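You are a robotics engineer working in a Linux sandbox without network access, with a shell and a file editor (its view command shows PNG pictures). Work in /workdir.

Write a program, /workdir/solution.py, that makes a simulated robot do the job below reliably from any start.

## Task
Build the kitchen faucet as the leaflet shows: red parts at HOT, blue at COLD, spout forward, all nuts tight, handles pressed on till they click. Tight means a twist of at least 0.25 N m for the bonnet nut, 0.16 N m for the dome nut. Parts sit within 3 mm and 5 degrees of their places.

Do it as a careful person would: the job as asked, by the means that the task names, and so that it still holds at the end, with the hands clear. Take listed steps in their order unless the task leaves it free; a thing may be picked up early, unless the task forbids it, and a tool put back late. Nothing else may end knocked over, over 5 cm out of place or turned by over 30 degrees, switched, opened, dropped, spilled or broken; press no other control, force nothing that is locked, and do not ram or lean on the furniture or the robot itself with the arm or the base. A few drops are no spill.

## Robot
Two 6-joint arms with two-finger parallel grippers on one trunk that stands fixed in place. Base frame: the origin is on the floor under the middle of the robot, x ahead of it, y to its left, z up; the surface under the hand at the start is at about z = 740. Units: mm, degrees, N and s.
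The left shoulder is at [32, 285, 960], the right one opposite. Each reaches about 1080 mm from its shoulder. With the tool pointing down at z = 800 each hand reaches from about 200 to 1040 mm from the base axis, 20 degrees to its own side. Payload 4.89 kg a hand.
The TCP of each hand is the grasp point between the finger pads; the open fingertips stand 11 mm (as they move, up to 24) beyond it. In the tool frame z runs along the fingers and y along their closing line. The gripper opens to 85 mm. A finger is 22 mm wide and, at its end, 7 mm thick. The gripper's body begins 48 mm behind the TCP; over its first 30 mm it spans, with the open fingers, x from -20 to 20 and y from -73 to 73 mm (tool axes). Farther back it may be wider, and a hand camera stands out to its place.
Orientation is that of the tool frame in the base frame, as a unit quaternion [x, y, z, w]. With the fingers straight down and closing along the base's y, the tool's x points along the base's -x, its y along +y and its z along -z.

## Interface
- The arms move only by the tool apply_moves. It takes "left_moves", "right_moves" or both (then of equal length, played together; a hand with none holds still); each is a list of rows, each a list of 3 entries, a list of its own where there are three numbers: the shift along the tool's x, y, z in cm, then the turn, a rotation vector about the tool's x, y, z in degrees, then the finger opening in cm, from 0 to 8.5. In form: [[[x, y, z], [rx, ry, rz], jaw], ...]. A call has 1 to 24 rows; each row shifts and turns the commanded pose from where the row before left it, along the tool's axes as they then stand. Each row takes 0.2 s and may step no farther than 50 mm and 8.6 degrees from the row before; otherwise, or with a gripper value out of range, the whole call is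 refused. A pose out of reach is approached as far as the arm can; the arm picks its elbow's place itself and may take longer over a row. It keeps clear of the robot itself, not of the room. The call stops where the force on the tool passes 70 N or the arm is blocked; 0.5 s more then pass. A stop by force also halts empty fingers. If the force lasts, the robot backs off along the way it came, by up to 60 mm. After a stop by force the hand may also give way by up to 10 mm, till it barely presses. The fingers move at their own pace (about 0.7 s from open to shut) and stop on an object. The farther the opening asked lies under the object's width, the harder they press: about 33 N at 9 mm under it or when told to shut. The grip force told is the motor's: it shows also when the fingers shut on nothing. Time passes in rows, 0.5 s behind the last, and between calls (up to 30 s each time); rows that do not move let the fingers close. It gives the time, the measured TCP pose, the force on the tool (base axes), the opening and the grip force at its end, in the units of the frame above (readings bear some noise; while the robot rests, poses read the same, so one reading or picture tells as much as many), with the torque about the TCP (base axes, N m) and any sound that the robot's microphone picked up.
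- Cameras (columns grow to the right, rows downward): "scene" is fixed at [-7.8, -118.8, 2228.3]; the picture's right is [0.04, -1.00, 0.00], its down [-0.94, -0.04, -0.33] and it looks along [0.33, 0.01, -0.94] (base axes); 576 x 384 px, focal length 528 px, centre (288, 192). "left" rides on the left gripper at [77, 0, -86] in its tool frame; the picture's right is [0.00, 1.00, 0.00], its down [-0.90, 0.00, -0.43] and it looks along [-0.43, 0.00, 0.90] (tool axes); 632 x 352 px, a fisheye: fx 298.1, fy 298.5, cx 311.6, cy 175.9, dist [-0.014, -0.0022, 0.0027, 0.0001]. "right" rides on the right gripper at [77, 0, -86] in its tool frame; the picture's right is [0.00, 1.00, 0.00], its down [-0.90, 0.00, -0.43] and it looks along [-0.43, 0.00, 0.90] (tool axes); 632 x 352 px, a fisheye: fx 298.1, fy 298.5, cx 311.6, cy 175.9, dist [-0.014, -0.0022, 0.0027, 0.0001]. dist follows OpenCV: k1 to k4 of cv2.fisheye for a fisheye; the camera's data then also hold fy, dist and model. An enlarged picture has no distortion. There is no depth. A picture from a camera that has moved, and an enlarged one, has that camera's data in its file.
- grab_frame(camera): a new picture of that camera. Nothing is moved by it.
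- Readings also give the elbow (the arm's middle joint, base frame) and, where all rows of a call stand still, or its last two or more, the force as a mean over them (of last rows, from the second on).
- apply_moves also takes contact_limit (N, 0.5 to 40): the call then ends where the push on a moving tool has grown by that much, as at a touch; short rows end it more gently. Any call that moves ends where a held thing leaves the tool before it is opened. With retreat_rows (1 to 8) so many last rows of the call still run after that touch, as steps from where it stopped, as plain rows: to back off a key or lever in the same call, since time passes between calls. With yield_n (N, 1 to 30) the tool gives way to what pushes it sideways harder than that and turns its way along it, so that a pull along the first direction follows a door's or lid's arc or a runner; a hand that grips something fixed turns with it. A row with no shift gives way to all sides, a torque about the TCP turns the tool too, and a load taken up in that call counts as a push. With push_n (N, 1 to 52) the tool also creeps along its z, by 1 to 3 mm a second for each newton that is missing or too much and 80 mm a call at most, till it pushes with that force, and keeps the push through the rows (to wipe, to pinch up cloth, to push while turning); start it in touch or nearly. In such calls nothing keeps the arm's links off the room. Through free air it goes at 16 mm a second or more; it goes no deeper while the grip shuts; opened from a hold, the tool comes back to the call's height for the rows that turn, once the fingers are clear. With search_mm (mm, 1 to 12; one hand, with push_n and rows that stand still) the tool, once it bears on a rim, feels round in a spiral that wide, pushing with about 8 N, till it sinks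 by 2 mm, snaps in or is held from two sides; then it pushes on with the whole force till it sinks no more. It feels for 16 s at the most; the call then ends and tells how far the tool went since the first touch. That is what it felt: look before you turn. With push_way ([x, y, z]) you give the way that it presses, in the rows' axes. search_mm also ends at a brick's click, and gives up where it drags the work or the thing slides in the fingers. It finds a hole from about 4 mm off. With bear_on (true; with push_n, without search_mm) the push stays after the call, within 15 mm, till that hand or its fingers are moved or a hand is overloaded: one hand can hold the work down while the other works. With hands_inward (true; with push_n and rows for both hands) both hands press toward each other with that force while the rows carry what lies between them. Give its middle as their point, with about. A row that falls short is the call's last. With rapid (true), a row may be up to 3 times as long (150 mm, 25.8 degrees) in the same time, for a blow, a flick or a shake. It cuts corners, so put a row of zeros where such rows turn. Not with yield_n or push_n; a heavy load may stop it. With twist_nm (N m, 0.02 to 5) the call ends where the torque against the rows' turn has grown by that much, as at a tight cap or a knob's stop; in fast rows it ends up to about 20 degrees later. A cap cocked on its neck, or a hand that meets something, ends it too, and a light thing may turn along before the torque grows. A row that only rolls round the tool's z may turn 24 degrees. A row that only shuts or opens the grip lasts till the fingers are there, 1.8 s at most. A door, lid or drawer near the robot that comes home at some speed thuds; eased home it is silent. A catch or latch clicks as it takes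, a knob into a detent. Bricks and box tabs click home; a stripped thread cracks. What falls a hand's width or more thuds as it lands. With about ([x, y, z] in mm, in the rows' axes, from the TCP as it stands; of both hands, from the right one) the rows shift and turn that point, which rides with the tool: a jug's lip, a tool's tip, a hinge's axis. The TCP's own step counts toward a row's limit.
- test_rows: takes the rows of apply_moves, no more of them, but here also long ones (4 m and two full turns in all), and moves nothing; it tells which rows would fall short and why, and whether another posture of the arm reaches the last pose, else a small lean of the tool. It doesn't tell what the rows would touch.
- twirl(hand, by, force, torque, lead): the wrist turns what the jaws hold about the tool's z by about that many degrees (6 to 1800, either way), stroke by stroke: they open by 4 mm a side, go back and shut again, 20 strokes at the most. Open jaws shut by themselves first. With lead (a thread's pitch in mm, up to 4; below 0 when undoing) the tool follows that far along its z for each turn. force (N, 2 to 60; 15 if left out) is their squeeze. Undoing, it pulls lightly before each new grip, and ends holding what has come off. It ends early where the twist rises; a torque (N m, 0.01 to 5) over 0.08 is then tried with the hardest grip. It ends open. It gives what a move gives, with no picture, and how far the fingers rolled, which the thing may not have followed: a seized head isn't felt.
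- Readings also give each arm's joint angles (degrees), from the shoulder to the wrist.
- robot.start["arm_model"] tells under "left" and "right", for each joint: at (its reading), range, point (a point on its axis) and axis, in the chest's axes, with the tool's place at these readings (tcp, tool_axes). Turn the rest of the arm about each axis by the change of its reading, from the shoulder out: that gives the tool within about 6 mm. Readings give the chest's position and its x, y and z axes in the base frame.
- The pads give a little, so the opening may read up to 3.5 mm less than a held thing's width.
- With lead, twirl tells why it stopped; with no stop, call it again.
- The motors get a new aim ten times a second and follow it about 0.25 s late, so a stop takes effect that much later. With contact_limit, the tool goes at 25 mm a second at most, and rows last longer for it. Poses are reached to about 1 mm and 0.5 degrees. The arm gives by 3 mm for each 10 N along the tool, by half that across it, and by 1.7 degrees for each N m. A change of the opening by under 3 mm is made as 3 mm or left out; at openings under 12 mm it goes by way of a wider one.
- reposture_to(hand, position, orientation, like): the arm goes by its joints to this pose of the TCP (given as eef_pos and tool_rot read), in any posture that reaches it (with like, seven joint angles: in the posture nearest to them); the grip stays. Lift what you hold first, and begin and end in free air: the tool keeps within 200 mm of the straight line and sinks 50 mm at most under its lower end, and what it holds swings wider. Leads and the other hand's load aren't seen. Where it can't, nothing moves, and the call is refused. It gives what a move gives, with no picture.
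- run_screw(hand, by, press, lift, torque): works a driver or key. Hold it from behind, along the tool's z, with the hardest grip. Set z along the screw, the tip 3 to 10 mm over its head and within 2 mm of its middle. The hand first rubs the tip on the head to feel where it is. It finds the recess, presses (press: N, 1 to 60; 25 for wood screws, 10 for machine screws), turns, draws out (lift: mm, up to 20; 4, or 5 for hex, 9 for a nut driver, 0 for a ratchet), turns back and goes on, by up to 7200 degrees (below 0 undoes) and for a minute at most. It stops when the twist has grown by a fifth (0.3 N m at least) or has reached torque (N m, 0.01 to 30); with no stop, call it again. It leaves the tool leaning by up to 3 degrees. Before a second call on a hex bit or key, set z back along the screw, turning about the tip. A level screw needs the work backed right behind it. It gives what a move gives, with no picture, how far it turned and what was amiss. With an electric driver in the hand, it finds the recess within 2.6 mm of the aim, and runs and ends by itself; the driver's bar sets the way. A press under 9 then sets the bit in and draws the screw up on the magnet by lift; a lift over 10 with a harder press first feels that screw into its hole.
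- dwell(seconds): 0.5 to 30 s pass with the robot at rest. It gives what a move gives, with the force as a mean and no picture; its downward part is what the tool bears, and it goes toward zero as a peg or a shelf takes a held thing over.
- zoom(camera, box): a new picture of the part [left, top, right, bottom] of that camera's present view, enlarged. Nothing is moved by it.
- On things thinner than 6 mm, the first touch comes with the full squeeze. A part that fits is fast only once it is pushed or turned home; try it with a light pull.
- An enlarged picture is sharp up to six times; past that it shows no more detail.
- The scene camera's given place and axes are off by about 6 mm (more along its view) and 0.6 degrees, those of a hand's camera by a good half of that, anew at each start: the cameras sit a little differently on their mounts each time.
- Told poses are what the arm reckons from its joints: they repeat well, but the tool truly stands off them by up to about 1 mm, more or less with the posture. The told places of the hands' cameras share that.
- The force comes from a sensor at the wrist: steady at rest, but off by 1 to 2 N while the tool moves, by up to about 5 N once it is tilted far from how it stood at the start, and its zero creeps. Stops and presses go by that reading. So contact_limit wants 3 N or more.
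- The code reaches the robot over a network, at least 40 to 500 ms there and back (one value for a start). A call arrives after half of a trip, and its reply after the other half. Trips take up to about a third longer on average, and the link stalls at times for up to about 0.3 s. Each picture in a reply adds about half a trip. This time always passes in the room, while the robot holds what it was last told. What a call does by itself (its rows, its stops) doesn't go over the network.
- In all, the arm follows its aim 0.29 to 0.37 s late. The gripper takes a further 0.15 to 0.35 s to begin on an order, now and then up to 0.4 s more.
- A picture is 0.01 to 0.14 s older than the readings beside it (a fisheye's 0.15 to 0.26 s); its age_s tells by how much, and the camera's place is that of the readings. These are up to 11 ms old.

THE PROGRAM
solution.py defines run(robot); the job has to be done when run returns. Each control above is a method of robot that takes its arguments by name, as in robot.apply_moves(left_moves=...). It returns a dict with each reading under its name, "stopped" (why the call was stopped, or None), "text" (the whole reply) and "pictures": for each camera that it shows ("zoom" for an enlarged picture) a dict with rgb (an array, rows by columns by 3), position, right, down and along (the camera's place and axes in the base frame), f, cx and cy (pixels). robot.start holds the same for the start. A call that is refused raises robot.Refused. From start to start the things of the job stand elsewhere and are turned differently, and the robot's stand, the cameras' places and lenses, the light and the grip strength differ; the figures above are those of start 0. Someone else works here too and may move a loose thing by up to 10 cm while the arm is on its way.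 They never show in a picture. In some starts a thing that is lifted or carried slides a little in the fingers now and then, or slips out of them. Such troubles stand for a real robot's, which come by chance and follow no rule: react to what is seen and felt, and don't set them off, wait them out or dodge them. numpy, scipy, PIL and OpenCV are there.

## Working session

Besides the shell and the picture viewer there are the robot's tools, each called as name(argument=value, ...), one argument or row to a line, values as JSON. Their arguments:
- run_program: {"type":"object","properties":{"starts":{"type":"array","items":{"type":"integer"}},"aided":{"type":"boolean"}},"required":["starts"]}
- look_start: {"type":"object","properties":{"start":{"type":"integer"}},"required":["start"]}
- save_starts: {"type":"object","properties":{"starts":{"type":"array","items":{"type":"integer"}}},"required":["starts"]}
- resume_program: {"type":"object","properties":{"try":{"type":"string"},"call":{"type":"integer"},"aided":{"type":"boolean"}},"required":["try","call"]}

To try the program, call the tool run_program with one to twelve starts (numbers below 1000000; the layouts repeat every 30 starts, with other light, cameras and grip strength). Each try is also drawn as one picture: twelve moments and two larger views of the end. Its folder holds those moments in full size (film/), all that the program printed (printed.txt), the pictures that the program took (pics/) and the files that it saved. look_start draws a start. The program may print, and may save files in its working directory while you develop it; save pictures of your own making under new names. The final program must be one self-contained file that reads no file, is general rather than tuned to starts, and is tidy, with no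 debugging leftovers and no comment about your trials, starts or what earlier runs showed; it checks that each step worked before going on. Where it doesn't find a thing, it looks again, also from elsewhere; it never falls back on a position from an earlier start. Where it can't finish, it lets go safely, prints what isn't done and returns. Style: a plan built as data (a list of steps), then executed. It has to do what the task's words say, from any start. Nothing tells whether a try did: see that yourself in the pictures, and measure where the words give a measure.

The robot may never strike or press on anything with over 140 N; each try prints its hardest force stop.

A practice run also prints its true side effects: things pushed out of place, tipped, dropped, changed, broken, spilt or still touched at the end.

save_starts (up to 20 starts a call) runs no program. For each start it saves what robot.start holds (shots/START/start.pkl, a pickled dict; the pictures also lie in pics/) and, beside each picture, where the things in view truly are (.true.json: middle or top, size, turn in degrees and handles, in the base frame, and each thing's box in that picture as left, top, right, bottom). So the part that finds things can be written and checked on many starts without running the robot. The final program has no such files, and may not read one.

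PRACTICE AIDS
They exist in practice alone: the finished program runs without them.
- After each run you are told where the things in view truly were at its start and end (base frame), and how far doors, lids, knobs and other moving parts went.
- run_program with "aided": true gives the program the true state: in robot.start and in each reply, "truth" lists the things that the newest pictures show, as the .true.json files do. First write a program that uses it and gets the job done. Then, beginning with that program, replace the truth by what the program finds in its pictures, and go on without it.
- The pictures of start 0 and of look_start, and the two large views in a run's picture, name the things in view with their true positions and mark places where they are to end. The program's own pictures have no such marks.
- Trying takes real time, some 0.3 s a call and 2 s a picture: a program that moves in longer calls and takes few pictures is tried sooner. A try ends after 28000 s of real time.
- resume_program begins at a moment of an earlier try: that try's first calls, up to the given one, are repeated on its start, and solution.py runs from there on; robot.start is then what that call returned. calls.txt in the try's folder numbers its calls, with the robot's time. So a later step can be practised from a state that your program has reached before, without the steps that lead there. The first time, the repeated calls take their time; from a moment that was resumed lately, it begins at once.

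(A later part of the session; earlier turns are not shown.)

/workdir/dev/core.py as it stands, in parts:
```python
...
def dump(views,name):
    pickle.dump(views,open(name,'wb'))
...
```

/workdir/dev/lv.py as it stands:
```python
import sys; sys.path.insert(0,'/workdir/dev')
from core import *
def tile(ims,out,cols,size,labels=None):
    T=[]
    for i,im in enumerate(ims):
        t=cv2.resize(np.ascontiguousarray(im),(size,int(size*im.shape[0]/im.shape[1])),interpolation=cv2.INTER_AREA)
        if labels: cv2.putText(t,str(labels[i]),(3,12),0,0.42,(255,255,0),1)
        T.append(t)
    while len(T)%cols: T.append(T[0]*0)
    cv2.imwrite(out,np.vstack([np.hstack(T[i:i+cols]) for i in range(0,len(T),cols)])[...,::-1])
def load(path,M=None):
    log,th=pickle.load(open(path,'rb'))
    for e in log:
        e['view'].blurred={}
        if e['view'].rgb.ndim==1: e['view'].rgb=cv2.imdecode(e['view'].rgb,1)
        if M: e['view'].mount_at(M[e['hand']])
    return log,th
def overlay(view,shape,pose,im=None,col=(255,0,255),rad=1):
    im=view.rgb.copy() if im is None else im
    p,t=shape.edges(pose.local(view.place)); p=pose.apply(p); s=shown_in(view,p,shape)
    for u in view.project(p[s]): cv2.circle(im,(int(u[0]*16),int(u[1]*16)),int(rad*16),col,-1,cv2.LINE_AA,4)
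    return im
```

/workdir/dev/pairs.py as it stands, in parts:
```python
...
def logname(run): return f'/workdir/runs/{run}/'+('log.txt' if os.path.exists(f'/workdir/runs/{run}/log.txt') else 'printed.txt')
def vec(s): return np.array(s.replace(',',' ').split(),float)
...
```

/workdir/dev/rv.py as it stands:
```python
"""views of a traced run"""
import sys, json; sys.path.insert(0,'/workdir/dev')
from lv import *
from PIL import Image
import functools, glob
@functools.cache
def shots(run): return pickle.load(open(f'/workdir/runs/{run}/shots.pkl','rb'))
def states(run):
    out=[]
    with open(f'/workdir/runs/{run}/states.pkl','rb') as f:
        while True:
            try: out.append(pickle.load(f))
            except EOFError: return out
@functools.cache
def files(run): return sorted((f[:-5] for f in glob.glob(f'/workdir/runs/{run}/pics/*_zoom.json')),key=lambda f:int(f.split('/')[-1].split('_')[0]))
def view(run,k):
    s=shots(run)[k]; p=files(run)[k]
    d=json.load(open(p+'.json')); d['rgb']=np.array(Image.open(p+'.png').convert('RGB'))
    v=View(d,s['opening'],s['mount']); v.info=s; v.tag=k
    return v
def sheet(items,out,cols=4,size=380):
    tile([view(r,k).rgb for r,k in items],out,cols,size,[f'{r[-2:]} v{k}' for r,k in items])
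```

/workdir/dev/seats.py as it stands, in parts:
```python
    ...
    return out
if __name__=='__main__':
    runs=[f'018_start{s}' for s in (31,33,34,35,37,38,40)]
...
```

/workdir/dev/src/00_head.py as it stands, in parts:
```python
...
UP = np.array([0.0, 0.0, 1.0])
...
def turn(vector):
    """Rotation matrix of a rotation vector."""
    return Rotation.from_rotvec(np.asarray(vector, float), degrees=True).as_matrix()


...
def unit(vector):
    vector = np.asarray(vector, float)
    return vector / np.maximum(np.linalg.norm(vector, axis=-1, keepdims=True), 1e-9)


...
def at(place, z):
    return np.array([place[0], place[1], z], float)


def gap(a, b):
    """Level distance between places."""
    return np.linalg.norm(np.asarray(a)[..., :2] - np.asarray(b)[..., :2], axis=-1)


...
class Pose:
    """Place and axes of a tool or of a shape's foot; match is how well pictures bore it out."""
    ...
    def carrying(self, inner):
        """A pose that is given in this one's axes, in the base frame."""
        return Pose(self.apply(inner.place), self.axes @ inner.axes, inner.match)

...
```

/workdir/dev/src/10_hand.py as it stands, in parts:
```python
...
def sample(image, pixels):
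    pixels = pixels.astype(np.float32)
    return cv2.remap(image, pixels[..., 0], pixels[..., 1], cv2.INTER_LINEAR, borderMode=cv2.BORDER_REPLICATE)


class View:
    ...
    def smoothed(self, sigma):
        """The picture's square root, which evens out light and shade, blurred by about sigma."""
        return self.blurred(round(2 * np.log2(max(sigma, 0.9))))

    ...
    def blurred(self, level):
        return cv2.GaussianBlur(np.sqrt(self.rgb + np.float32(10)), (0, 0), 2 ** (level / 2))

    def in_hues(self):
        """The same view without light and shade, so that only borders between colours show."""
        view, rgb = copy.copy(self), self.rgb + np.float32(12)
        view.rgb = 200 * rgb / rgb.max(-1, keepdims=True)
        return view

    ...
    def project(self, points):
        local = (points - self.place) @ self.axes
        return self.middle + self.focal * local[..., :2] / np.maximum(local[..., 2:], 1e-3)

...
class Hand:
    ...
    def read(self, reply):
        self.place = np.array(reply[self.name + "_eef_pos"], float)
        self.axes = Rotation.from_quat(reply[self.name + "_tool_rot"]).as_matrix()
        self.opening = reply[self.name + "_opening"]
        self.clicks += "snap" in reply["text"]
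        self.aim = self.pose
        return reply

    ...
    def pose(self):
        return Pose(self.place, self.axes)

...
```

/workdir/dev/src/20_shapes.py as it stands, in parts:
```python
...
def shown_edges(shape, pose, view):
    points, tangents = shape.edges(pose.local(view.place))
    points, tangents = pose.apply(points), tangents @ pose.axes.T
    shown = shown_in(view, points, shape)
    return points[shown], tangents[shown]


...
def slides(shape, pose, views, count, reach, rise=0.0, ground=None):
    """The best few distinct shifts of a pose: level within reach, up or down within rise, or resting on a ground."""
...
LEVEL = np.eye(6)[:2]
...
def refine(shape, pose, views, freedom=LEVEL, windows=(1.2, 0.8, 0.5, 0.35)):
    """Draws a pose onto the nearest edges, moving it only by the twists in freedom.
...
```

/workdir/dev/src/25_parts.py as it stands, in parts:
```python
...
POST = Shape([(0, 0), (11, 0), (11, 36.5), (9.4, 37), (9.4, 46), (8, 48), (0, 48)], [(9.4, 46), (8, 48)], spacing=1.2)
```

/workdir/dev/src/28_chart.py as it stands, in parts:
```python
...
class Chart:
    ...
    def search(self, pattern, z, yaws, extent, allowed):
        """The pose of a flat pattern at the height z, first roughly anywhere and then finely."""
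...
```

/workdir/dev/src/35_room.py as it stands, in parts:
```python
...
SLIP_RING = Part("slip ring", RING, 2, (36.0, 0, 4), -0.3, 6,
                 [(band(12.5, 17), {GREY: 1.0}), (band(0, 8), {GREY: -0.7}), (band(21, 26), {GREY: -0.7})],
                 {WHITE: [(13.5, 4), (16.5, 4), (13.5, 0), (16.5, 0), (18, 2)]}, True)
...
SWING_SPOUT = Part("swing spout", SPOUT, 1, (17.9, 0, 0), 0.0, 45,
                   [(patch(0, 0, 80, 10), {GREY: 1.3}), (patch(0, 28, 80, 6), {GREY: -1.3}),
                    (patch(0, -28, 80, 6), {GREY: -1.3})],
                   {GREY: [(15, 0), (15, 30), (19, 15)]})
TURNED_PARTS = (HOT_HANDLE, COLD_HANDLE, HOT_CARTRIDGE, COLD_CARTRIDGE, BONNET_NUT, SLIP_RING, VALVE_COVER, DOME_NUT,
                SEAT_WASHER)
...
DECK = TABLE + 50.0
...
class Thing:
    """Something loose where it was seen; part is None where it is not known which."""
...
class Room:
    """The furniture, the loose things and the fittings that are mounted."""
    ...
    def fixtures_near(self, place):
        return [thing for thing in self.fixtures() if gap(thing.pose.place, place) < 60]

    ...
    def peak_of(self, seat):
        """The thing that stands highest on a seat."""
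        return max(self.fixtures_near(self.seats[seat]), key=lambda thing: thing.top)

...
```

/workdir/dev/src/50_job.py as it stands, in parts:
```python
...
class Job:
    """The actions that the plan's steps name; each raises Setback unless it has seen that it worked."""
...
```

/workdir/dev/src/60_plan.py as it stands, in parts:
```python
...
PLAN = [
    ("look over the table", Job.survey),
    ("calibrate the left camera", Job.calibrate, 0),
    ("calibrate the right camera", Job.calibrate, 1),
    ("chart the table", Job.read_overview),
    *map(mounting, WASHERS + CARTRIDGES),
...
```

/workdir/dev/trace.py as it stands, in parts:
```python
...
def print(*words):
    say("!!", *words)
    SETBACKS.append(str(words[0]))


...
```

View /tmp/o.png

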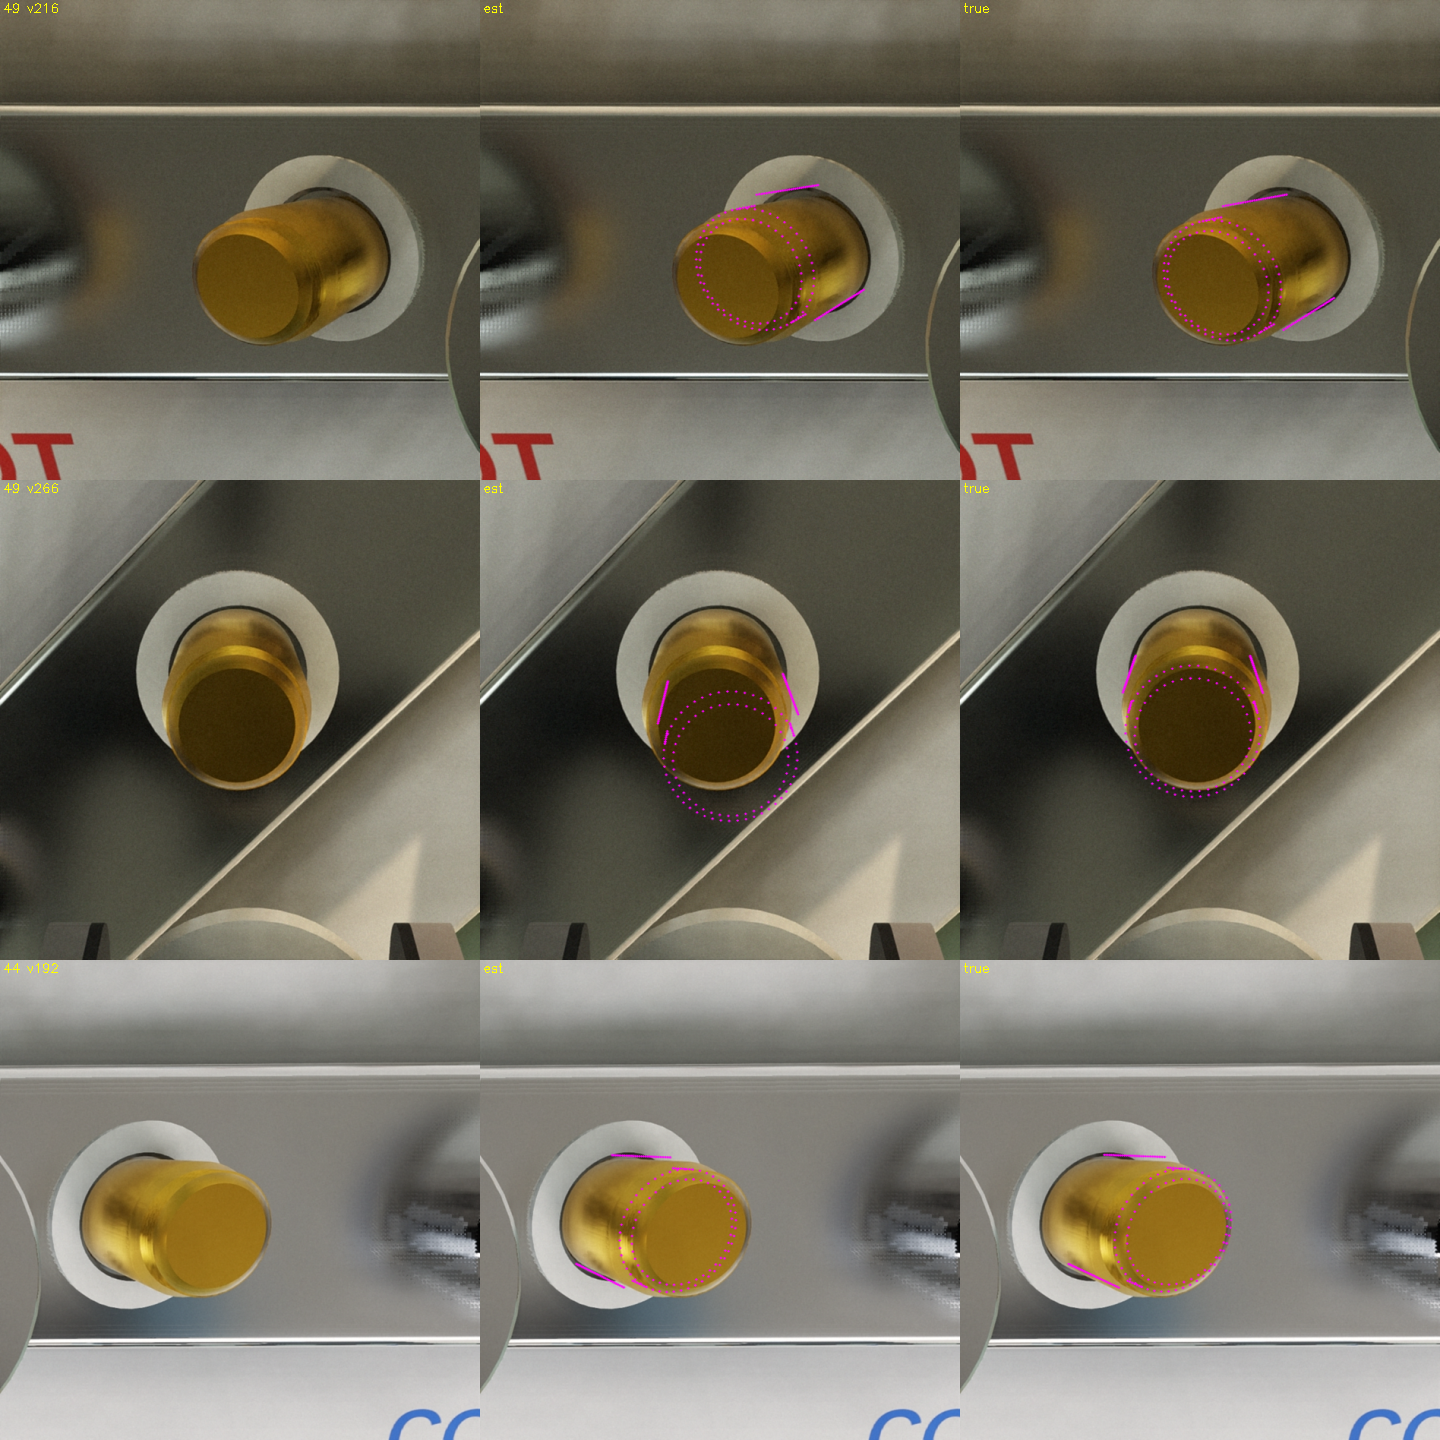

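```bash
cd /workdir; cat > /tmp/a.py <<'E'
import sys; sys.path.insert(0,'/workdir/dev')
from rv import *
ims=[];lab=[]
for run,k,est,true in (('022_start49',216,(542.9,12.4),(540.9,14.8)),('022_start49',266,(545.6,13.7),(542,16)),('022_start44',192,(502.4,18.4),(503,16))):
    v=view(run,k); h=v.info['held']
    part={p.name:p for p in TURNED_PARTS+(SWING_SPOUT,)}[h[0]]
    held=Thing(part,Pose(v.tool_place,v.tool_axes).carrying(Pose(h[1],h[2])))
    v.screens=[Thing(SLIP_RING,Pose(at(true,790))),held]+([Thing(SWING_SPOUT,Pose(at(true,794)))] if k==266 else [])
    print(v.info['point'], v.rgb.shape, v.focal/np.linalg.norm(v.place-v.info['point']))
    G=slides(POST,Pose(at(true,DECK)),[v.in_hues()],6,7)
    for g in G:
        r=refine(POST,g,[v],LEVEL,(0.8,0.5,0.35)); print(g.place.round(1),round(g.match,2),'->',r.place.round(1),round(r.match,2),len(shown_edges(POST,r,v)[0]))
    r=refine(POST,Pose(at(est,DECK)),[v],LEVEL,(0.35,)); print('est',r)
    ims.append(overlay(v,POST,Pose(at(est,DECK)))); lab.append('est')
    ims.append(v.in_hues().rgb.astype(np.uint8)); lab.append('hue')
tile(ims,'/tmp/o.png',2,500,lab)
E
python3 /tmp/a.py; grep -n "view 21[56]\|view 26[56]" -B2 runs/022_start49/moves.txt | cut -c1-200
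```

```text
[540.94  14.82 830.  ] (632, 632, 3) 6.976888619696944
[540.9  17.  790. ] 0.36 -> [541.1  16.7 790. ] 0.84 164
[538.7  21.4 790. ] 0.32 -> [538.9  21.8 790. ] 0.78 161
[543.1  12.6 790. ] 0.31 -> [542.9  12.4 790. ] 0.79 161
[542.6  13.9 790. ] 0.3 -> [542.1  14.4 790. ] 0.78 161
[540.   19.2 790. ] 0.3 -> [540.1  18.8 790. ] 0.71 164
[540.9  20.5 790. ] 0.29 -> [540.8  20.4 790. ] 0.72 161
est Pose(place=array([542.91,  12.4 , 790.  ]), axes=array([[1., 0., 0.],
       [0., 1., 0.],
       [0., 0., 1.]]), match=0.8309401709401708)
[542.  16. 830.] (632, 632, 3) 9.061358030881726
[541.6  16.4 790. ] 0.3 -> [541.   16.4 790. ] 0.75 132
[540.7  15.6 790. ] 0.29 -> [541.   16.4 790. ] 0.75 131
[540.2  17.3 790. ] 0.28 -> [540.1  17.4 790. ] 0.71 114
[545.1  13.4 790. ] 0.27 -> [545.5  13.8 790. ] 0.82 164
[542.4  12.5 790. ] 0.27 -> [542.9  12.6 790. ] 0.76 164
[543.8  15.1 790. ] 0.27 -> [544.   14.7 790. ] 0.85 164
est Pose(place=array([545.64,  13.71, 790.  ]), axes=array([[1., 0., 0.],
       [0., 1., 0.],
       [0., 0., 1.]]), match=0.8019307081807082)
[501.95  15.66 830.  ] (632, 632, 3) 6.782999717925662
[502.1  16.4 790. ] 0.38 -> [502.4  15.9 790. ] 0.75 164
[503.   17.3 790. ] 0.34 -> [502.4  15.9 790. ] 0.79 164
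[502.6  15.1 790. ] 0.33 -> [502.3  15.9 790. ] 0.76 164
[502.6  18.6 790. ] 0.31 -> [502.4  18.3 790. ] 0.74 161
[503.4  16.  790. ] 0.3 -> [502.3  15.9 790. ] 0.74 164
[503.   19.9 790. ] 0.28 -> [503.2  20.2 790. ] 0.61 158
est Pose(place=array([502.38,  18.34, 790.  ]), axes=array([[1., 0., 0.],
       [0., 1., 0.],
       [0., 0., 1.]]), match=0.6888341543513959)
558-743 1248.9 right 1 aim [ 611.3 -405.2  778.7] off [-0.1  1.  -0.2] jaw 31.9 31.6 F [-0.3, 0.1, 1.0] 0.1 {'contact_limit': 6.0} 
559-744 1250.2 right 1 aim [ 611.3 -405.   778.7] off [-0.3  0.8 -0.3] jaw 0.0 17.9 F [-0.9, 0.3, 0.9] 33.1  
560:745 view 215 right place [ 611.4 -404.7  778.8] aim [ 611.2 -404.8  778.6]
--
563-749 1264.5 right 9 aim [482.5  20.5 902.6] off [-1.  -0.2 -0.3] jaw 0.0 17.9 F [0.7, 0.0, -1.3] 33.0  
564-751 1266.5 right 5 aim [475.4 -37.4 901.8] off [ 0.4 -0.5  0.3] jaw 0.0 17.9 F [0.8, 0.5, -1.0] 33.0  
565:752 view 216 right place [476.2 -38.2 902.1] aim [475.6 -37.7 902. ]
--
696-901 1448.1 right 1 aim [252.   55.1 767. ] off [ 0.5  0.3 -0.3] jaw 50.0 50.4 F [0.3, 0.6, 0.4] 0.1 {'contact_limit': 6.0} 
697-902 1449.7 right 1 aim [252.2  55.2 766.9] off [ 0.3  0.2 -0.2] jaw 30.5 36.1 F [0.5, 0.6, 0.4] 19.3  
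698:903 view 265 right place [252.5  55.3 766.9] aim [252.2  55.3 766.9]
699-905 1455.0 right 20 aim [539.3  19.  886.6] off [ 0.5  0.8 -0.2] jaw 30.5 36.1 F [0.2, 0.4, 1.0] 19.4  
700-907 1457.0 right 5 aim [562.9  -8.4 879.9] off [0.  0.4 0.1] jaw 30.5 36.1 F [-0.1, 0.7, 1.1] 19.9  
701:908 view 266 right place [563.   -8.3 880.5] aim [562.9  -8.2 879.9]
```

```bash
cd /workdir; cat dev/pairs.py dev/core.py; cat > /tmp/a.py <<'E'
import sys; sys.path.insert(0,'/workdir/dev')
from rv import *
import os
for run in sorted(os.listdir('runs')):
    if run[:3] not in ('018','022') or not os.path.exists(f'runs/{run}/shots.pkl'): continue
    S=shots(run); out={}
    for hand in ('left','right'):
        ks=[k for k,s in enumerate(S) if s['hand']==hand and k>45][:60:10]
        g=[]
        for k in ks:
            v=view(run,k); im=v.smoothed(1.0)
            g.append(np.median(np.linalg.norm(np.gradient(im,axis=1),axis=-1)))
        out[hand]=np.round(g,3)
    print(run,out)
E
python3 /tmp/a.py
```

```text
"""stereo inspections in traced runs: run, step title, view numbers, fitted place, truth"""
import sys,re; sys.path.insert(0,'/workdir/dev')
from rv import *
import os
def logname(run): return f'/workdir/runs/{run}/'+('log.txt' if os.path.exists(f'/workdir/runs/{run}/log.txt') else 'printed.txt')
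def vec(s): return np.array(s.replace(',',' ').split(),float)
def records(run):
    out=[]; title=None; L=open(logname(run)).read().split('\n')
    for i,l in enumerate(L):
        if '] == ' in l: title=l.split('== ')[1]; nth=sum(('== '+title) in x for x in L[:i])
        m=re.search(r'(fit|swing) \[(.*?)\] tilt (\S+) m (\S+) .*v(\d+),(\d+)',l)
        if m:
            nxt=[x for x in L[i+1:i+4] if 'inspect' in x or 'sits' in x or 'straddle' in x]
            t=re.search(r'true \[(.*?)\] tilt (\S+)',nxt[0]) if nxt else None
            kind='sits' if nxt and 'sits' in nxt[0] else 'inspect' if nxt and 'inspect' in nxt[0] else 'work'
            out.append(dict(run=run,title=title,nth=nth,place=vec(m[2]),tilt=float(m[3]),match=float(m[4]),views=(int(m[5]),int(m[6])),kind=kind,
                            true=vec(t[1]) if t else None,true_tilt=float(t[2]) if t else None,said=bool(nxt) and 'sits True' in nxt[0]))
    return out
import glob as _g
for _f in sorted(_g.glob('/workdir/dev/src/*.py')):
    exec(compile(open(_f).read(), _f, 'exec'))
import pickle
np.set_printoptions(precision=2, suppress=True, linewidth=200)
def truth(r,name):
    return [t for t in r['truth'] if t['name']==name]
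def dump(views,name):
    pickle.dump(views,open(name,'wb'))
class Rec:
    """robot wrapper that remembers the truth it is told"""
    def __init__(s,robot):
        s.r=robot; s.start=robot.start; s.Refused=robot.Refused; s.things={}; s.note(robot.start)
    def note(s,r):
        for t in r.get('truth') or []: s.things[(t['name'],tuple(t['centre']))]=t
        s.last=r
        return r
    def __getattr__(s,k):
        f=getattr(s.r,k)
        return lambda **kw: s.note(f(**kw))
def pack(log):
    for e in log:
        v=e['view']
        if isinstance(v.rgb,np.ndarray) and v.rgb.ndim==3: v.rgb=cv2.imencode('.png',v.rgb)[1].ravel()
        v.blurred={}
    return log
018_start31 {'left': array([0.02, 0.02, 0.02, 0.02, 0.02, 0.03], dtype=float32), 'right': array([0.02, 0.02, 0.03, 0.03, 0.02, 0.02], dtype=float32)}
018_start32 {'left': array([0.06, 0.05, 0.06, 0.05, 0.05], dtype=float32), 'right': array([0.03, 0.03, 0.02], dtype=float32)}
018_start33 {'left': array([0.03, 0.04, 0.03, 0.04, 0.04, 0.05], dtype=float32), 'right': array([0.03, 0.02, 0.02, 0.02, 0.02, 0.02], dtype=float32)}
018_start34 {'left': array([0.02, 0.03, 0.03, 0.03, 0.02, 0.03], dtype=float32), 'right': array([0.03, 0.03, 0.04, 0.03, 0.04, 0.04], dtype=float32)}
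018_start35 {'left': array([0.03, 0.02, 0.02, 0.04, 0.02, 0.04], dtype=float32), 'right': array([0.02, 0.02, 0.02, 0.02, 0.02, 0.02], dtype=float32)}
018_start36 {'left': array([0.03, 0.03, 0.02], dtype=float32), 'right': array([0.04, 0.03, 0.03, 0.03, 0.03, 0.03], dtype=float32)}
018_start37 {'left': array([0.03, 0.02, 0.01, 0.03, 0.02, 0.02], dtype=float32), 'right': array([0.02, 0.03, 0.02, 0.02, 0.02, 0.02], dtype=float32)}
018_start38 {'left': array([0.02, 0.02, 0.03, 0.03, 0.02, 0.02], dtype=float32), 'right': array([0.03, 0.03, 0.02, 0.02, 0.03, 0.03], dtype=float32)}
018_start39 {'left': array([0.05, 0.04, 0.04], dtype=float32), 'right': array([0.04, 0.04, 0.04, 0.04, 0.04], dtype=float32)}
018_start40 {'left': array([0.04, 0.05, 0.05, 0.04, 0.05, 0.04], dtype=float32), 'right': array([0.01, 0.02, 0.03, 0.02, 0.02, 0.02], dtype=float32)}
022_start42 {'left': array([0.05, 0.04], dtype=float32), 'right': array([0.03, 0.03], dtype=float32)}
022_start43 {'left': array([0.04, 0.04, 0.04, 0.04, 0.04, 0.04], dtype=float32), 'right': array([0.02, 0.03, 0.05, 0.03, 0.03, 0.03], dtype=float32)}
022_start44 {'left': array([0.02, 0.02, 0.04, 0.02, 0.03, 0.03], dtype=float32), 'right': array([0.03, 0.03, 0.03, 0.04, 0.04, 0.02], dtype=float32)}
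022_start45 {'left': array([0.04, 0.04, 0.04, 0.04, 0.03, 0.03], dtype=float32), 'right': array([0.02, 0.03, 0.04, 0.03, 0.02], dtype=float32)}
022_start46 {'left': array([0.03, 0.03, 0.04, 0.03, 0.04, 0.04], dtype=float32), 'right': array([0.05, 0.06, 0.05, 0.06, 0.05, 0.05], dtype=float32)}
022_start47 {'left': array([0.04, 0.03, 0.04, 0.04, 0.05, 0.04], dtype=float32), 'right': array([0.04, 0.04, 0.06, 0.04, 0.05, 0.05], dtype=float32)}
022_start48 {'left': array([0.03, 0.03, 0.03, 0.03, 0.02, 0.02], dtype=float32), 'right': array([0.01, 0.02, 0.01, 0.02, 0.01, 0.02], dtype=float32)}
022_start49 {'left': array([0.04, 0.04, 0.04, 0.04, 0.04, 0.04], dtype=float32), 'right': array([0.04, 0.05, 0.06, 0.07, 0.06, 0.06], dtype=float32)}
```

```bash
cd /workdir; cat > dev/t_grain.py <<'E'
"""right against displaced fits: how well the match tells them apart"""
import sys,re,os,collections; sys.path.insert(0,'/workdir/dev')
from rv import *
import core
from pairs import vec, logname
PARTS={p.name:p for p in TURNED_PARTS+(SWING_SPOUT,)}
ORDER=[s[2] for s in PLAN if s[1] is Job.mount]
def dataset():
    out=[]
    for run in sorted(os.listdir('/workdir/runs')):
        if run[:3] not in ('022',) or not os.path.exists(f'/workdir/runs/{run}/shots.pkl'): continue
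        L=open(logname(run)).read().split('\n'); St=states(run); step=-1; bad=False
        for i,l in enumerate(L):
            if '] == ' in l: step+=1; title=l.split('== ')[1]; bad=False
            if '!!' in l: bad=True
            if bad or step<4: continue
            st=PLAN[step]
            if st[1] is not Job.mount: continue
            f=st[2]; seats=St[min(step+1,len(St)-1)]['seats']; mounted=ORDER[:ORDER.index(f)]
            base=dict(run=run,part=f.part.name,seats=seats,mounted=[ORDER.index(m) for m in mounted],seat=f.seat)
            m=re.search(r'  fit \[(.*?)\] tilt (\S+) m (\S+) v(\d+),(\d+)',l)
            if m and float(m[2])==0 and 'inspect' in L[i+1]:
                t=re.search(r'true \[(.*?)\] tilt (\S+)',L[i+1])
                if t and gap(vec(t[1]),vec(m[1]))<2.5 and float(t[2])<2: out.append(dict(base,kind='loose',place=vec(m[1]),views=(int(m[4]),int(m[5]))))
            m=re.search(r'sits\? \[(.*?)\] tilt (\S+) m (\S+) raw \S+ v(\d+),(\d+)',l)
            if m and float(m[2])==0 and 'sits True' in L[i+1]: out.append(dict(base,kind='sits',place=vec(m[1]),views=(int(m[4]),int(m[5]))))
            m=re.search(r'fixture \[(.*?)\] tilt (\S+) m (\S+) moved \S+ v(\d+)$',l.strip())
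            if m: out.append(dict(base,kind='seat',place=vec(m[1]),views=(int(m[4]),)))
            m=re.search(r'watch \[(.*?)\] tilt (\S+) m (\S+) held .* v(\d+)',l)
            if m and float(m[2])<0.6 and ('watch' not in L[i-1] or 'lower ok' in L[i+1]) and 'lower' not in L[i-1]: out.append(dict(base,kind='held' if 'lower ok' not in L[i+1] else 'down',place=vec(m[1]),views=(int(m[4]),)))
    return out
def setup(r):
    room=Room(); room.seats=r['seats']; room.mounted=[ORDER[k] for k in r['mounted']]
    views=[view(r['run'],k) for k in r['views']]; part=PARTS[r['part']]; shape=part.shape.core
    for v in views: v.screens=room.fixtures_near(r['place'])
    if r['kind']=='seat':
        shape=room.peak_of(r['seat']).shape; v=views[0]; h=v.info['held']
        v.screens.append(Thing(part,Pose(v.tool_place,v.tool_axes).carrying(Pose(h[1],h[2]))))
    return shape,views
if __name__=='__main__':
    D=dataset(); pickle.dump(D,open('/tmp/grain.pkl','wb')); print(len(D),collections.Counter(r['kind'] for r in D))
E
python3 dev/t_grain.py
cat > dev/t_grain2.py <<'E'
from t_grain import *
import time
D=pickle.load(open('/tmp/grain.pkl','rb'))
D=D[int(sys.argv[1])::2]
CFG={}
@functools.lru_cache(16)
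def grain(view,level):
    im=view.blurred(level)[::5]
    return float(np.median(np.linalg.norm(np.gradient(im,axis=1),axis=-1)))
def edge_profiles(shape, pose, views, offsets):
    strengths, slopes = [], []
    step = offsets[1] - offsets[0]
    for view in views:
        points, tangents = shown_edges(shape, pose, view)
        if not len(points):
            continue
        across = unit(np.cross(tangents, points - view.place))
        pixel = np.linalg.norm(pose.place - view.place) / view.focal
        sigma=max(0.8 * step / pixel,CFG['blur'])
        level=round(2*np.log2(sigma)); image = view.blurred(level)
        lines = points[:, None] + across[:, None] * offsets[:, None]
        colours = np.mean([sample(image, view.project(lines + shift * pixel * tangents[:, None])) for shift in CFG['shifts']],0)
        change = np.linalg.norm(np.gradient(colours, axis=1), axis=-1) * max(1.0, pixel / step)
        g=grain(view,level)*max(1.0,step/pixel)
        change=np.maximum(change-CFG['k']*g,0)
        strengths.append(change / (change + CFG['c']+CFG['j']*g))
        slopes.append(np.hstack([across, np.cross(points - pose.place, across)]))
    if not strengths:
        return np.zeros((1, len(offsets))), np.zeros((1, 6))
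    return np.concatenate(strengths), np.concatenate(slopes)
core.edge_profiles=edge_profiles
S3=(-2.5,0,2.5); S5=(-5,-2.5,0,2.5,5); S7=(-7.5,-5,-2.5,0,2.5,5,7.5)
V=eval(open('/tmp/variants.txt').read())
res=[]
for n,r in enumerate(D):
    shape,views=setup(r); out={}
    for name,cfg in V.items():
        CFG.update(dict(blur=0.9,shifts=S3,k=0,c=0.1,j=0)); CFG.update(cfg)
        p=refine(shape,Pose(r['place']),views,LEVEL,(0.8,0.5,0.35)); neg=[]
        for a in (0,120,240):
            q=refine(shape,Pose(p.place+turn(UP*(a+37*n))@[3.0,0,0]),views,LEVEL,(0.5,0.35))
            if gap(q.place,p.place)>1.3: neg.append(q.match)
        out[name]=(p.match,max(neg,default=0),gap(p.place,r['place']))
    res.append((r['run'],r['kind'],r['part'],r['views'],out))
pickle.dump(res,open(f'/tmp/gres{sys.argv[1]}.pkl','wb'))
E
cat > dev/t_grain3.py <<'E'
import pickle,numpy as np,collections
R=pickle.load(open('/tmp/gres0.pkl','rb'))+pickle.load(open('/tmp/gres1.pkl','rb'))
names=list(R[0][4])
for kind in ('loose','sits','held','down','seat'):
    print(kind)
    for n in names:
        a=np.array([r[4][n] for r in R if r[1]==kind])
        auc=np.mean(a[:,0][:,None]>a[:,1][None])
        print(f'  {n:10s} pos',np.percentile(a[:,0],[0,5,25,50]).round(2),'neg',np.percentile(a[:,1],[50,75,95,100]).round(2),'auc %.3f'%auc,'margin',np.percentile(a[:,0]-a[:,1],[0,5,50]).round(2))
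E
cat > /tmp/variants.txt <<'E'
{'now':{}, 's5':dict(shifts=S5), 's5k1':dict(shifts=S5,k=1), 's5k1.5':dict(shifts=S5,k=1.5),'s5k1b':dict(shifts=S5,k=1,blur=1.4,c=0.07),'s5j':dict(shifts=S5,k=1,c=0.03,j=2),'s7k1':dict(shifts=S7,k=1)}
E
cd dev; time (OMP_NUM_THREADS=1 python3 t_grain2.py 0 & OMP_NUM_THREADS=1 python3 t_grain2.py 1; wait); python3 t_grain3.py
```

```text
423 Counter({'loose': 91, 'seat': 90, 'down': 86, 'held': 85, 'sits': 71})
loose
  now        pos [0.61 0.66 0.73 0.8 ] neg [0.45 0.54 0.63 0.74] auc 0.992 margin [0.03 0.16 0.38]
  s5         pos [0.59 0.66 0.73 0.79] neg [0.38 0.45 0.58 0.67] auc 0.999 margin [0.1  0.24 0.44]
  s5k1       pos [0.62 0.69 0.76 0.82] neg [0.38 0.44 0.54 0.66] auc 0.999 margin [0.18 0.29 0.43]
  s5k1.5     pos [0.63 0.7  0.77 0.83] neg [0.35 0.39 0.49 0.56] auc 1.000 margin [0.28 0.34 0.47]
  s5k1b      pos [0.47 0.48 0.59 0.64] neg [0.27 0.32 0.42 0.55] auc 0.997 margin [0.18 0.23 0.41]
  s5j        pos [0.55 0.61 0.73 0.82] neg [0.4  0.45 0.53 0.63] auc 0.998 margin [0.24 0.27 0.4 ]
  s7k1       pos [0.6  0.67 0.76 0.81] neg [0.33 0.37 0.49 0.57] auc 1.000 margin [0.25 0.34 0.48]
sits
  now        pos [0.54 0.62 0.68 0.75] neg [0.48 0.56 0.64 0.67] auc 0.984 margin [0.04 0.1  0.27]
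  s5         pos [0.52 0.62 0.67 0.75] neg [0.41 0.48 0.56 0.63] auc 0.996 margin [0.09 0.15 0.32]
  s5k1       pos [0.54 0.67 0.71 0.78] neg [0.39 0.44 0.52 0.59] auc 0.999 margin [0.22 0.25 0.39]
  s5k1.5     pos [0.55 0.68 0.72 0.79] neg [0.36 0.39 0.48 0.53] auc 1.000 margin [0.23 0.31 0.43]
  s5k1b      pos [0.45 0.5  0.56 0.61] neg [0.3  0.35 0.42 0.46] auc 0.999 margin [0.15 0.2  0.31]
  s5j        pos [0.53 0.62 0.71 0.78] neg [0.4  0.44 0.51 0.57] auc 1.000 margin [0.19 0.26 0.37]
  s7k1       pos [0.54 0.65 0.71 0.77] neg [0.36 0.39 0.47 0.53] auc 1.000 margin [0.2  0.29 0.42]
held
  now        pos [0.56 0.62 0.78 0.85] neg [0.57 0.67 0.83 0.89] auc 0.914 margin [0.03 0.08 0.25]
  s5         pos [0.56 0.63 0.76 0.84] neg [0.5  0.6  0.8  0.86] auc 0.941 margin [0.02 0.13 0.3 ]
  s5k1       pos [0.59 0.64 0.77 0.85] neg [0.45 0.54 0.66 0.75] auc 0.988 margin [0.13 0.17 0.35]
  s5k1.5     pos [0.6  0.64 0.77 0.85] neg [0.4  0.48 0.56 0.65] auc 0.999 margin [0.18 0.24 0.41]
  s5k1b      pos [0.52 0.57 0.72 0.79] neg [0.38 0.46 0.6  0.66] auc 0.988 margin [0.09 0.21 0.39]
  s5j        pos [0.57 0.64 0.78 0.84] neg [0.43 0.53 0.66 0.69] auc 0.992 margin [0.1  0.18 0.38]
  s7k1       pos [0.58 0.63 0.77 0.84] neg [0.44 0.5  0.62 0.71] auc 0.995 margin [0.16 0.2  0.4 ]
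down
  now        pos [0.59 0.62 0.81 0.85] neg [0.61 0.69 0.83 0.92] auc 0.903 margin [-0.04  0.06  0.23]
  s5         pos [0.55 0.62 0.8  0.84] neg [0.54 0.64 0.78 0.86] auc 0.940 margin [-0.04  0.1   0.29]
  s5k1       pos [0.52 0.63 0.83 0.86] neg [0.5  0.6  0.7  0.82] auc 0.975 margin [0.04 0.16 0.32]
  s5k1.5     pos [0.38 0.63 0.82 0.86] neg [0.45 0.51 0.63 0.72] auc 0.986 margin [0.01 0.2  0.39]
  s5k1b      pos [0.45 0.54 0.72 0.79] neg [0.42 0.5  0.62 0.76] auc 0.975 margin [0.03 0.15 0.36]
  s5j        pos [0.44 0.64 0.83 0.87] neg [0.47 0.57 0.68 0.76] auc 0.982 margin [0.02 0.18 0.34]
  s7k1       pos [0.42 0.63 0.81 0.85] neg [0.46 0.55 0.66 0.76] auc 0.981 margin [-0.03  0.18  0.35]
seat
  now        pos [0.58 0.62 0.73 0.87] neg [0.63 0.7  0.77 0.82] auc 0.894 margin [-0.06  0.02  0.24]
  s5         pos [0.52 0.6  0.74 0.86] neg [0.57 0.63 0.73 0.77] auc 0.933 margin [-0.1  0.1  0.3]
  s5k1       pos [0.61 0.65 0.77 0.9 ] neg [0.58 0.64 0.7  0.82] auc 0.968 margin [-0.16  0.12  0.32]
  s5k1.5     pos [0.48 0.63 0.79 0.91] neg [0.51 0.58 0.63 0.82] auc 0.980 margin [-0.25  0.12  0.38]
  s5k1b      pos [0.42 0.48 0.59 0.8 ] neg [0.46 0.53 0.59 0.62] auc 0.919 margin [-0.04  0.1   0.32]
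  s5j        pos [0.54 0.63 0.77 0.92] neg [0.56 0.63 0.68 0.72] auc 0.964 margin [-0.08  0.11  0.33]
  s7k1       pos [0.55 0.62 0.77 0.91] neg [0.53 0.6  0.64 0.8 ] auc 0.975 margin [-0.25  0.14  0.37]
real	1m29.713s
user	2m55.511s
sys	0m1.455s
```

```bash
cd /workdir/dev; cat > /tmp/variants.txt <<'E'
{'s5k1.5':dict(shifts=S5,k=1.5), 's5k2':dict(shifts=S5,k=2),'s5k2c.05':dict(shifts=S5,k=2,c=0.05),'s5k2.5c.05':dict(shifts=S5,k=2.5,c=0.05),'s7k1.5':dict(shifts=S7,k=1.5),'s7k1.5c.06':dict(shifts=S7,k=1.5,c=0.06),'s5k2c.15':dict(shifts=S5,k=2,c=0.15),'s3k2':dict(k=2)}
E
time (OMP_NUM_THREADS=1 python3 t_grain2.py 0 & OMP_NUM_THREADS=1 python3 t_grain2.py 1; wait); python3 t_grain3.py
python3 - <<'E'
import pickle
R=pickle.load(open('/tmp/gres0.pkl','rb'))+pickle.load(open('/tmp/gres1.pkl','rb'))
for r in R:
    a=r[4]['s5k2']
    if a[0]<0.6 or a[0]-a[1]<0.17: print(r[:4],[round(x,2) for x in a])
E
```

```text
loose
  s5k1.5     pos [0.63 0.7  0.77 0.83] neg [0.35 0.39 0.49 0.56] auc 1.000 margin [0.28 0.34 0.47]
  s5k2       pos [0.64 0.7  0.78 0.83] neg [0.32 0.36 0.46 0.5 ] auc 1.000 margin [0.31 0.39 0.52]
  s5k2c.05   pos [0.52 0.57 0.68 0.76] neg [0.34 0.4  0.51 0.56] auc 0.999 margin [0.22 0.26 0.41]
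  s5k2.5c.05 pos [0.54 0.59 0.7  0.78] neg [0.31 0.36 0.46 0.55] auc 1.000 margin [0.19 0.32 0.46]
  s7k1.5     pos [0.62 0.68 0.77 0.82] neg [0.31 0.34 0.44 0.47] auc 1.000 margin [0.3  0.38 0.52]
  s7k1.5c.06 pos [0.51 0.59 0.68 0.75] neg [0.33 0.38 0.47 0.55] auc 1.000 margin [0.23 0.29 0.43]
  s5k2c.15   pos [0.66 0.75 0.82 0.85] neg [0.3  0.33 0.43 0.45] auc 1.000 margin [0.34 0.44 0.56]
  s3k2       pos [0.65 0.71 0.79 0.84] neg [0.37 0.43 0.53 0.57] auc 1.000 margin [0.28 0.34 0.45]
sits
  s5k1.5     pos [0.55 0.68 0.72 0.79] neg [0.36 0.39 0.48 0.53] auc 1.000 margin [0.23 0.31 0.43]
  s5k2       pos [0.56 0.66 0.73 0.8 ] neg [0.33 0.37 0.45 0.5 ] auc 1.000 margin [0.22 0.33 0.46]
  s5k2c.05   pos [0.49 0.54 0.61 0.73] neg [0.33 0.36 0.44 0.51] auc 1.000 margin [0.19 0.26 0.38]
  s5k2.5c.05 pos [0.51 0.57 0.64 0.74] neg [0.31 0.34 0.42 0.45] auc 1.000 margin [0.2  0.28 0.42]
  s7k1.5     pos [0.55 0.66 0.73 0.8 ] neg [0.32 0.36 0.46 0.53] auc 1.000 margin [0.26 0.31 0.46]
  s7k1.5c.06 pos [0.49 0.55 0.63 0.72] neg [0.33 0.37 0.45 0.51] auc 0.999 margin [0.2  0.23 0.39]
  s5k2c.15   pos [0.59 0.7  0.77 0.84] neg [0.33 0.36 0.44 0.49] auc 1.000 margin [0.25 0.36 0.49]
  s3k2       pos [0.57 0.67 0.74 0.81] neg [0.36 0.4  0.5  0.51] auc 1.000 margin [0.24 0.29 0.43]
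held
  s5k1.5     pos [0.6  0.64 0.77 0.85] neg [0.4  0.48 0.56 0.65] auc 0.999 margin [0.18 0.24 0.41]
  s5k2       pos [0.59 0.64 0.77 0.84] neg [0.39 0.43 0.52 0.59] auc 1.000 margin [0.16 0.23 0.45]
  s5k2c.05   pos [0.51 0.61 0.74 0.82] neg [0.38 0.46 0.51 0.59] auc 0.999 margin [0.16 0.2  0.42]
  s5k2.5c.05 pos [0.53 0.62 0.74 0.82] neg [0.36 0.4  0.5  0.54] auc 1.000 margin [0.17 0.25 0.44]
  s7k1.5     pos [0.6  0.64 0.77 0.84] neg [0.39 0.44 0.54 0.63] auc 0.999 margin [0.16 0.22 0.44]
  s7k1.5c.06 pos [0.55 0.62 0.76 0.82] neg [0.4  0.47 0.56 0.65] auc 0.996 margin [0.12 0.19 0.41]
  s5k2c.15   pos [0.61 0.65 0.77 0.83] neg [0.37 0.43 0.5  0.62] auc 1.000 margin [0.18 0.24 0.46]
  s3k2       pos [0.62 0.66 0.77 0.85] neg [0.42 0.48 0.57 0.63] auc 1.000 margin [0.16 0.21 0.41]
down
  s5k1.5     pos [0.38 0.63 0.82 0.86] neg [0.45 0.51 0.63 0.72] auc 0.986 margin [0.01 0.2  0.39]
  s5k2       pos [0.3  0.63 0.79 0.86] neg [0.39 0.47 0.61 0.65] auc 0.987 margin [-0.01  0.19  0.42]
  s5k2c.05   pos [0.4  0.59 0.78 0.82] neg [0.41 0.49 0.59 0.67] auc 0.987 margin [0.09 0.19 0.39]
  s5k2.5c.05 pos [0.34 0.61 0.75 0.82] neg [0.38 0.45 0.59 0.61] auc 0.988 margin [0.09 0.21 0.42]
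  s7k1.5     pos [0.37 0.63 0.8  0.85] neg [0.41 0.48 0.61 0.67] auc 0.988 margin [0.03 0.21 0.42]
  s7k1.5c.06 pos [0.36 0.59 0.77 0.82] neg [0.42 0.48 0.63 0.69] auc 0.978 margin [0.02 0.19 0.37]
  s5k2c.15   pos [0.32 0.65 0.77 0.88] neg [0.39 0.49 0.61 0.66] auc 0.988 margin [0.06 0.22 0.43]
  s3k2       pos [0.32 0.65 0.81 0.88] neg [0.43 0.51 0.64 0.76] auc 0.984 margin [-0.02  0.18  0.38]
seat
  s5k1.5     pos [0.48 0.63 0.79 0.91] neg [0.51 0.58 0.63 0.82] auc 0.980 margin [-0.25  0.12  0.38]
  s5k2       pos [0.39 0.62 0.8  0.93] neg [0.48 0.52 0.59 0.83] auc 0.983 margin [-0.29  0.14  0.42]
  s5k2c.05   pos [0.41 0.5  0.66 0.8 ] neg [0.47 0.55 0.6  0.62] auc 0.941 margin [-0.07  0.08  0.34]
  s5k2.5c.05 pos [0.37 0.52 0.68 0.85] neg [0.45 0.5  0.58 0.66] auc 0.965 margin [-0.2   0.11  0.38]
  s7k1.5     pos [0.42 0.61 0.79 0.92] neg [0.48 0.54 0.59 0.83] auc 0.978 margin [-0.33  0.12  0.42]
  s7k1.5c.06 pos [0.47 0.52 0.68 0.82] neg [0.48 0.55 0.6  0.65] auc 0.949 margin [-0.12  0.13  0.36]
  s5k2c.15   pos [0.37 0.65 0.86 0.95] neg [0.47 0.51 0.56 0.89] auc 0.983 margin [-0.36  0.21  0.46]
  s3k2       pos [0.53 0.66 0.81 0.92] neg [0.54 0.58 0.65 0.82] auc 0.986 margin [-0.19  0.13  0.38]
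('022_start43', 'down', 'hot handle', (120,)) [0.66, 0.49, np.float64(0.05)]
('022_start48', 'down', 'hot handle', (166,)) [0.59, 0.43, np.float64(0.03)]
('022_start49', 'seat', 'swing spout', (216,)) [0.59, 0.5, np.float64(0.02)]
('022_start49', 'seat', 'slip ring', (266,)) [0.39, 0.49, np.float64(0.22)]
('022_start49', 'down', 'slip ring', (278,)) [0.3, 0.31, np.float64(0.65)]
('022_start44', 'seat', 'swing spout', (192,)) [0.54, 0.83, np.float64(0.1)]
('022_start45', 'sits', 'swing spout', (180, 181)) [0.56, 0.34, np.float64(0.11)]
('022_start47', 'seat', 'slip ring', (172,)) [0.6, 0.66, np.float64(0.03)]
('022_start47', 'seat', 'dome nut', (216,)) [0.57, 0.47, np.float64(0.06)]
('022_start48', 'held', 'hot handle', (165,)) [0.59, 0.43, np.float64(0.0)]
real	1m45.773s
user	3m25.217s
sys	0m1.572s
```

```bash
cd /workdir/dev; cat > /tmp/variants.txt <<'E'
{'k2c.15':dict(shifts=S5,k=2,c=0.15),'k2c.2':dict(shifts=S5,k=2,c=0.2),'k1.5c.2':dict(shifts=S5,k=1.5,c=0.2),'k1.5c.3':dict(shifts=S5,k=1.5,c=0.3),'k1c.3':dict(shifts=S5,k=1,c=0.3),'k2c.3':dict(shifts=S5,k=2,c=0.3)}
E
time (OMP_NUM_THREADS=1 python3 t_grain2.py 0 & OMP_NUM_THREADS=1 python3 t_grain2.py 1; wait); python3 t_grain3.py
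```

```text
loose
  k2c.15     pos [0.66 0.75 0.82 0.85] neg [0.3  0.33 0.43 0.45] auc 1.000 margin [0.34 0.44 0.56]
  k2c.2      pos [0.69 0.75 0.83 0.86] neg [0.29 0.32 0.4  0.42] auc 1.000 margin [0.37 0.48 0.59]
  k1.5c.2    pos [0.68 0.75 0.82 0.86] neg [0.29 0.34 0.41 0.45] auc 1.000 margin [0.36 0.46 0.58]
  k1.5c.3    pos [0.7  0.76 0.83 0.86] neg [0.26 0.3  0.34 0.38] auc 1.000 margin [0.41 0.5  0.62]
  k1c.3      pos [0.69 0.76 0.82 0.86] neg [0.25 0.3  0.34 0.43] auc 1.000 margin [0.42 0.48 0.61]
  k2c.3      pos [0.71 0.76 0.83 0.86] neg [0.26 0.3  0.34 0.37] auc 1.000 margin [0.43 0.52 0.62]
sits
  k2c.15     pos [0.59 0.7  0.77 0.84] neg [0.33 0.36 0.44 0.49] auc 1.000 margin [0.25 0.36 0.49]
  k2c.2      pos [0.61 0.72 0.79 0.85] neg [0.33 0.35 0.43 0.54] auc 1.000 margin [0.27 0.37 0.51]
  k1.5c.2    pos [0.61 0.72 0.78 0.85] neg [0.33 0.36 0.44 0.53] auc 1.000 margin [0.28 0.37 0.51]
  k1.5c.3    pos [0.6  0.73 0.79 0.86] neg [0.31 0.35 0.43 0.52] auc 1.000 margin [0.29 0.37 0.52]
  k1c.3      pos [0.61 0.73 0.79 0.85] neg [0.31 0.35 0.42 0.51] auc 1.000 margin [0.32 0.37 0.52]
  k2c.3      pos [0.59 0.73 0.79 0.86] neg [0.32 0.34 0.42 0.52] auc 1.000 margin [0.27 0.38 0.53]
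held
  k2c.15     pos [0.61 0.65 0.77 0.83] neg [0.37 0.43 0.5  0.62] auc 1.000 margin [0.18 0.24 0.46]
  k2c.2      pos [0.62 0.64 0.76 0.83] neg [0.35 0.42 0.48 0.62] auc 1.000 margin [0.19 0.24 0.47]
  k1.5c.2    pos [0.61 0.65 0.77 0.84] neg [0.37 0.42 0.52 0.6 ] auc 1.000 margin [0.21 0.24 0.47]
  k1.5c.3    pos [0.62 0.64 0.76 0.83] neg [0.34 0.4  0.47 0.58] auc 1.000 margin [0.21 0.28 0.49]
  k1c.3      pos [0.62 0.66 0.77 0.83] neg [0.35 0.41 0.49 0.56] auc 1.000 margin [0.2  0.27 0.48]
  k2c.3      pos [0.61 0.64 0.75 0.82] neg [0.34 0.4  0.47 0.56] auc 1.000 margin [0.2  0.28 0.49]
down
  k2c.15     pos [0.32 0.65 0.77 0.88] neg [0.39 0.49 0.61 0.66] auc 0.988 margin [0.06 0.22 0.43]
  k2c.2      pos [0.3  0.64 0.75 0.88] neg [0.39 0.48 0.59 0.63] auc 0.989 margin [0.04 0.22 0.43]
  k1.5c.2    pos [0.28 0.66 0.79 0.89] neg [0.39 0.48 0.59 0.66] auc 0.988 margin [-0.07  0.23  0.43]
  k1.5c.3    pos [0.26 0.65 0.75 0.88] neg [0.39 0.47 0.55 0.62] auc 0.989 margin [-0.02  0.25  0.46]
  k1c.3      pos [0.33 0.66 0.77 0.88] neg [0.38 0.48 0.54 0.66] auc 0.990 margin [0.06 0.26 0.44]
  k2c.3      pos [0.29 0.64 0.73 0.87] neg [0.38 0.47 0.55 0.62] auc 0.990 margin [0.04 0.25 0.45]
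seat
  k2c.15     pos [0.37 0.65 0.86 0.95] neg [0.47 0.51 0.56 0.89] auc 0.983 margin [-0.36  0.21  0.46]
  k2c.2      pos [0.35 0.68 0.89 0.95] neg [0.46 0.49 0.58 0.91] auc 0.981 margin [-0.39  0.2   0.48]
  k1.5c.2    pos [0.43 0.67 0.88 0.96] neg [0.48 0.52 0.58 0.9 ] auc 0.984 margin [-0.39  0.18  0.45]
  k1.5c.3    pos [0.36 0.69 0.89 0.95] neg [0.45 0.49 0.55 0.9 ] auc 0.984 margin [-0.37  0.22  0.49]
  k1c.3      pos [0.43 0.69 0.89 0.95] neg [0.47 0.5  0.57 0.9 ] auc 0.987 margin [-0.37  0.22  0.48]
  k2c.3      pos [0.3  0.69 0.89 0.95] neg [0.45 0.49 0.57 0.91] auc 0.979 margin [-0.39  0.22  0.49]
real	1m17.157s
user	2m28.830s
sys	0m1.509s
```

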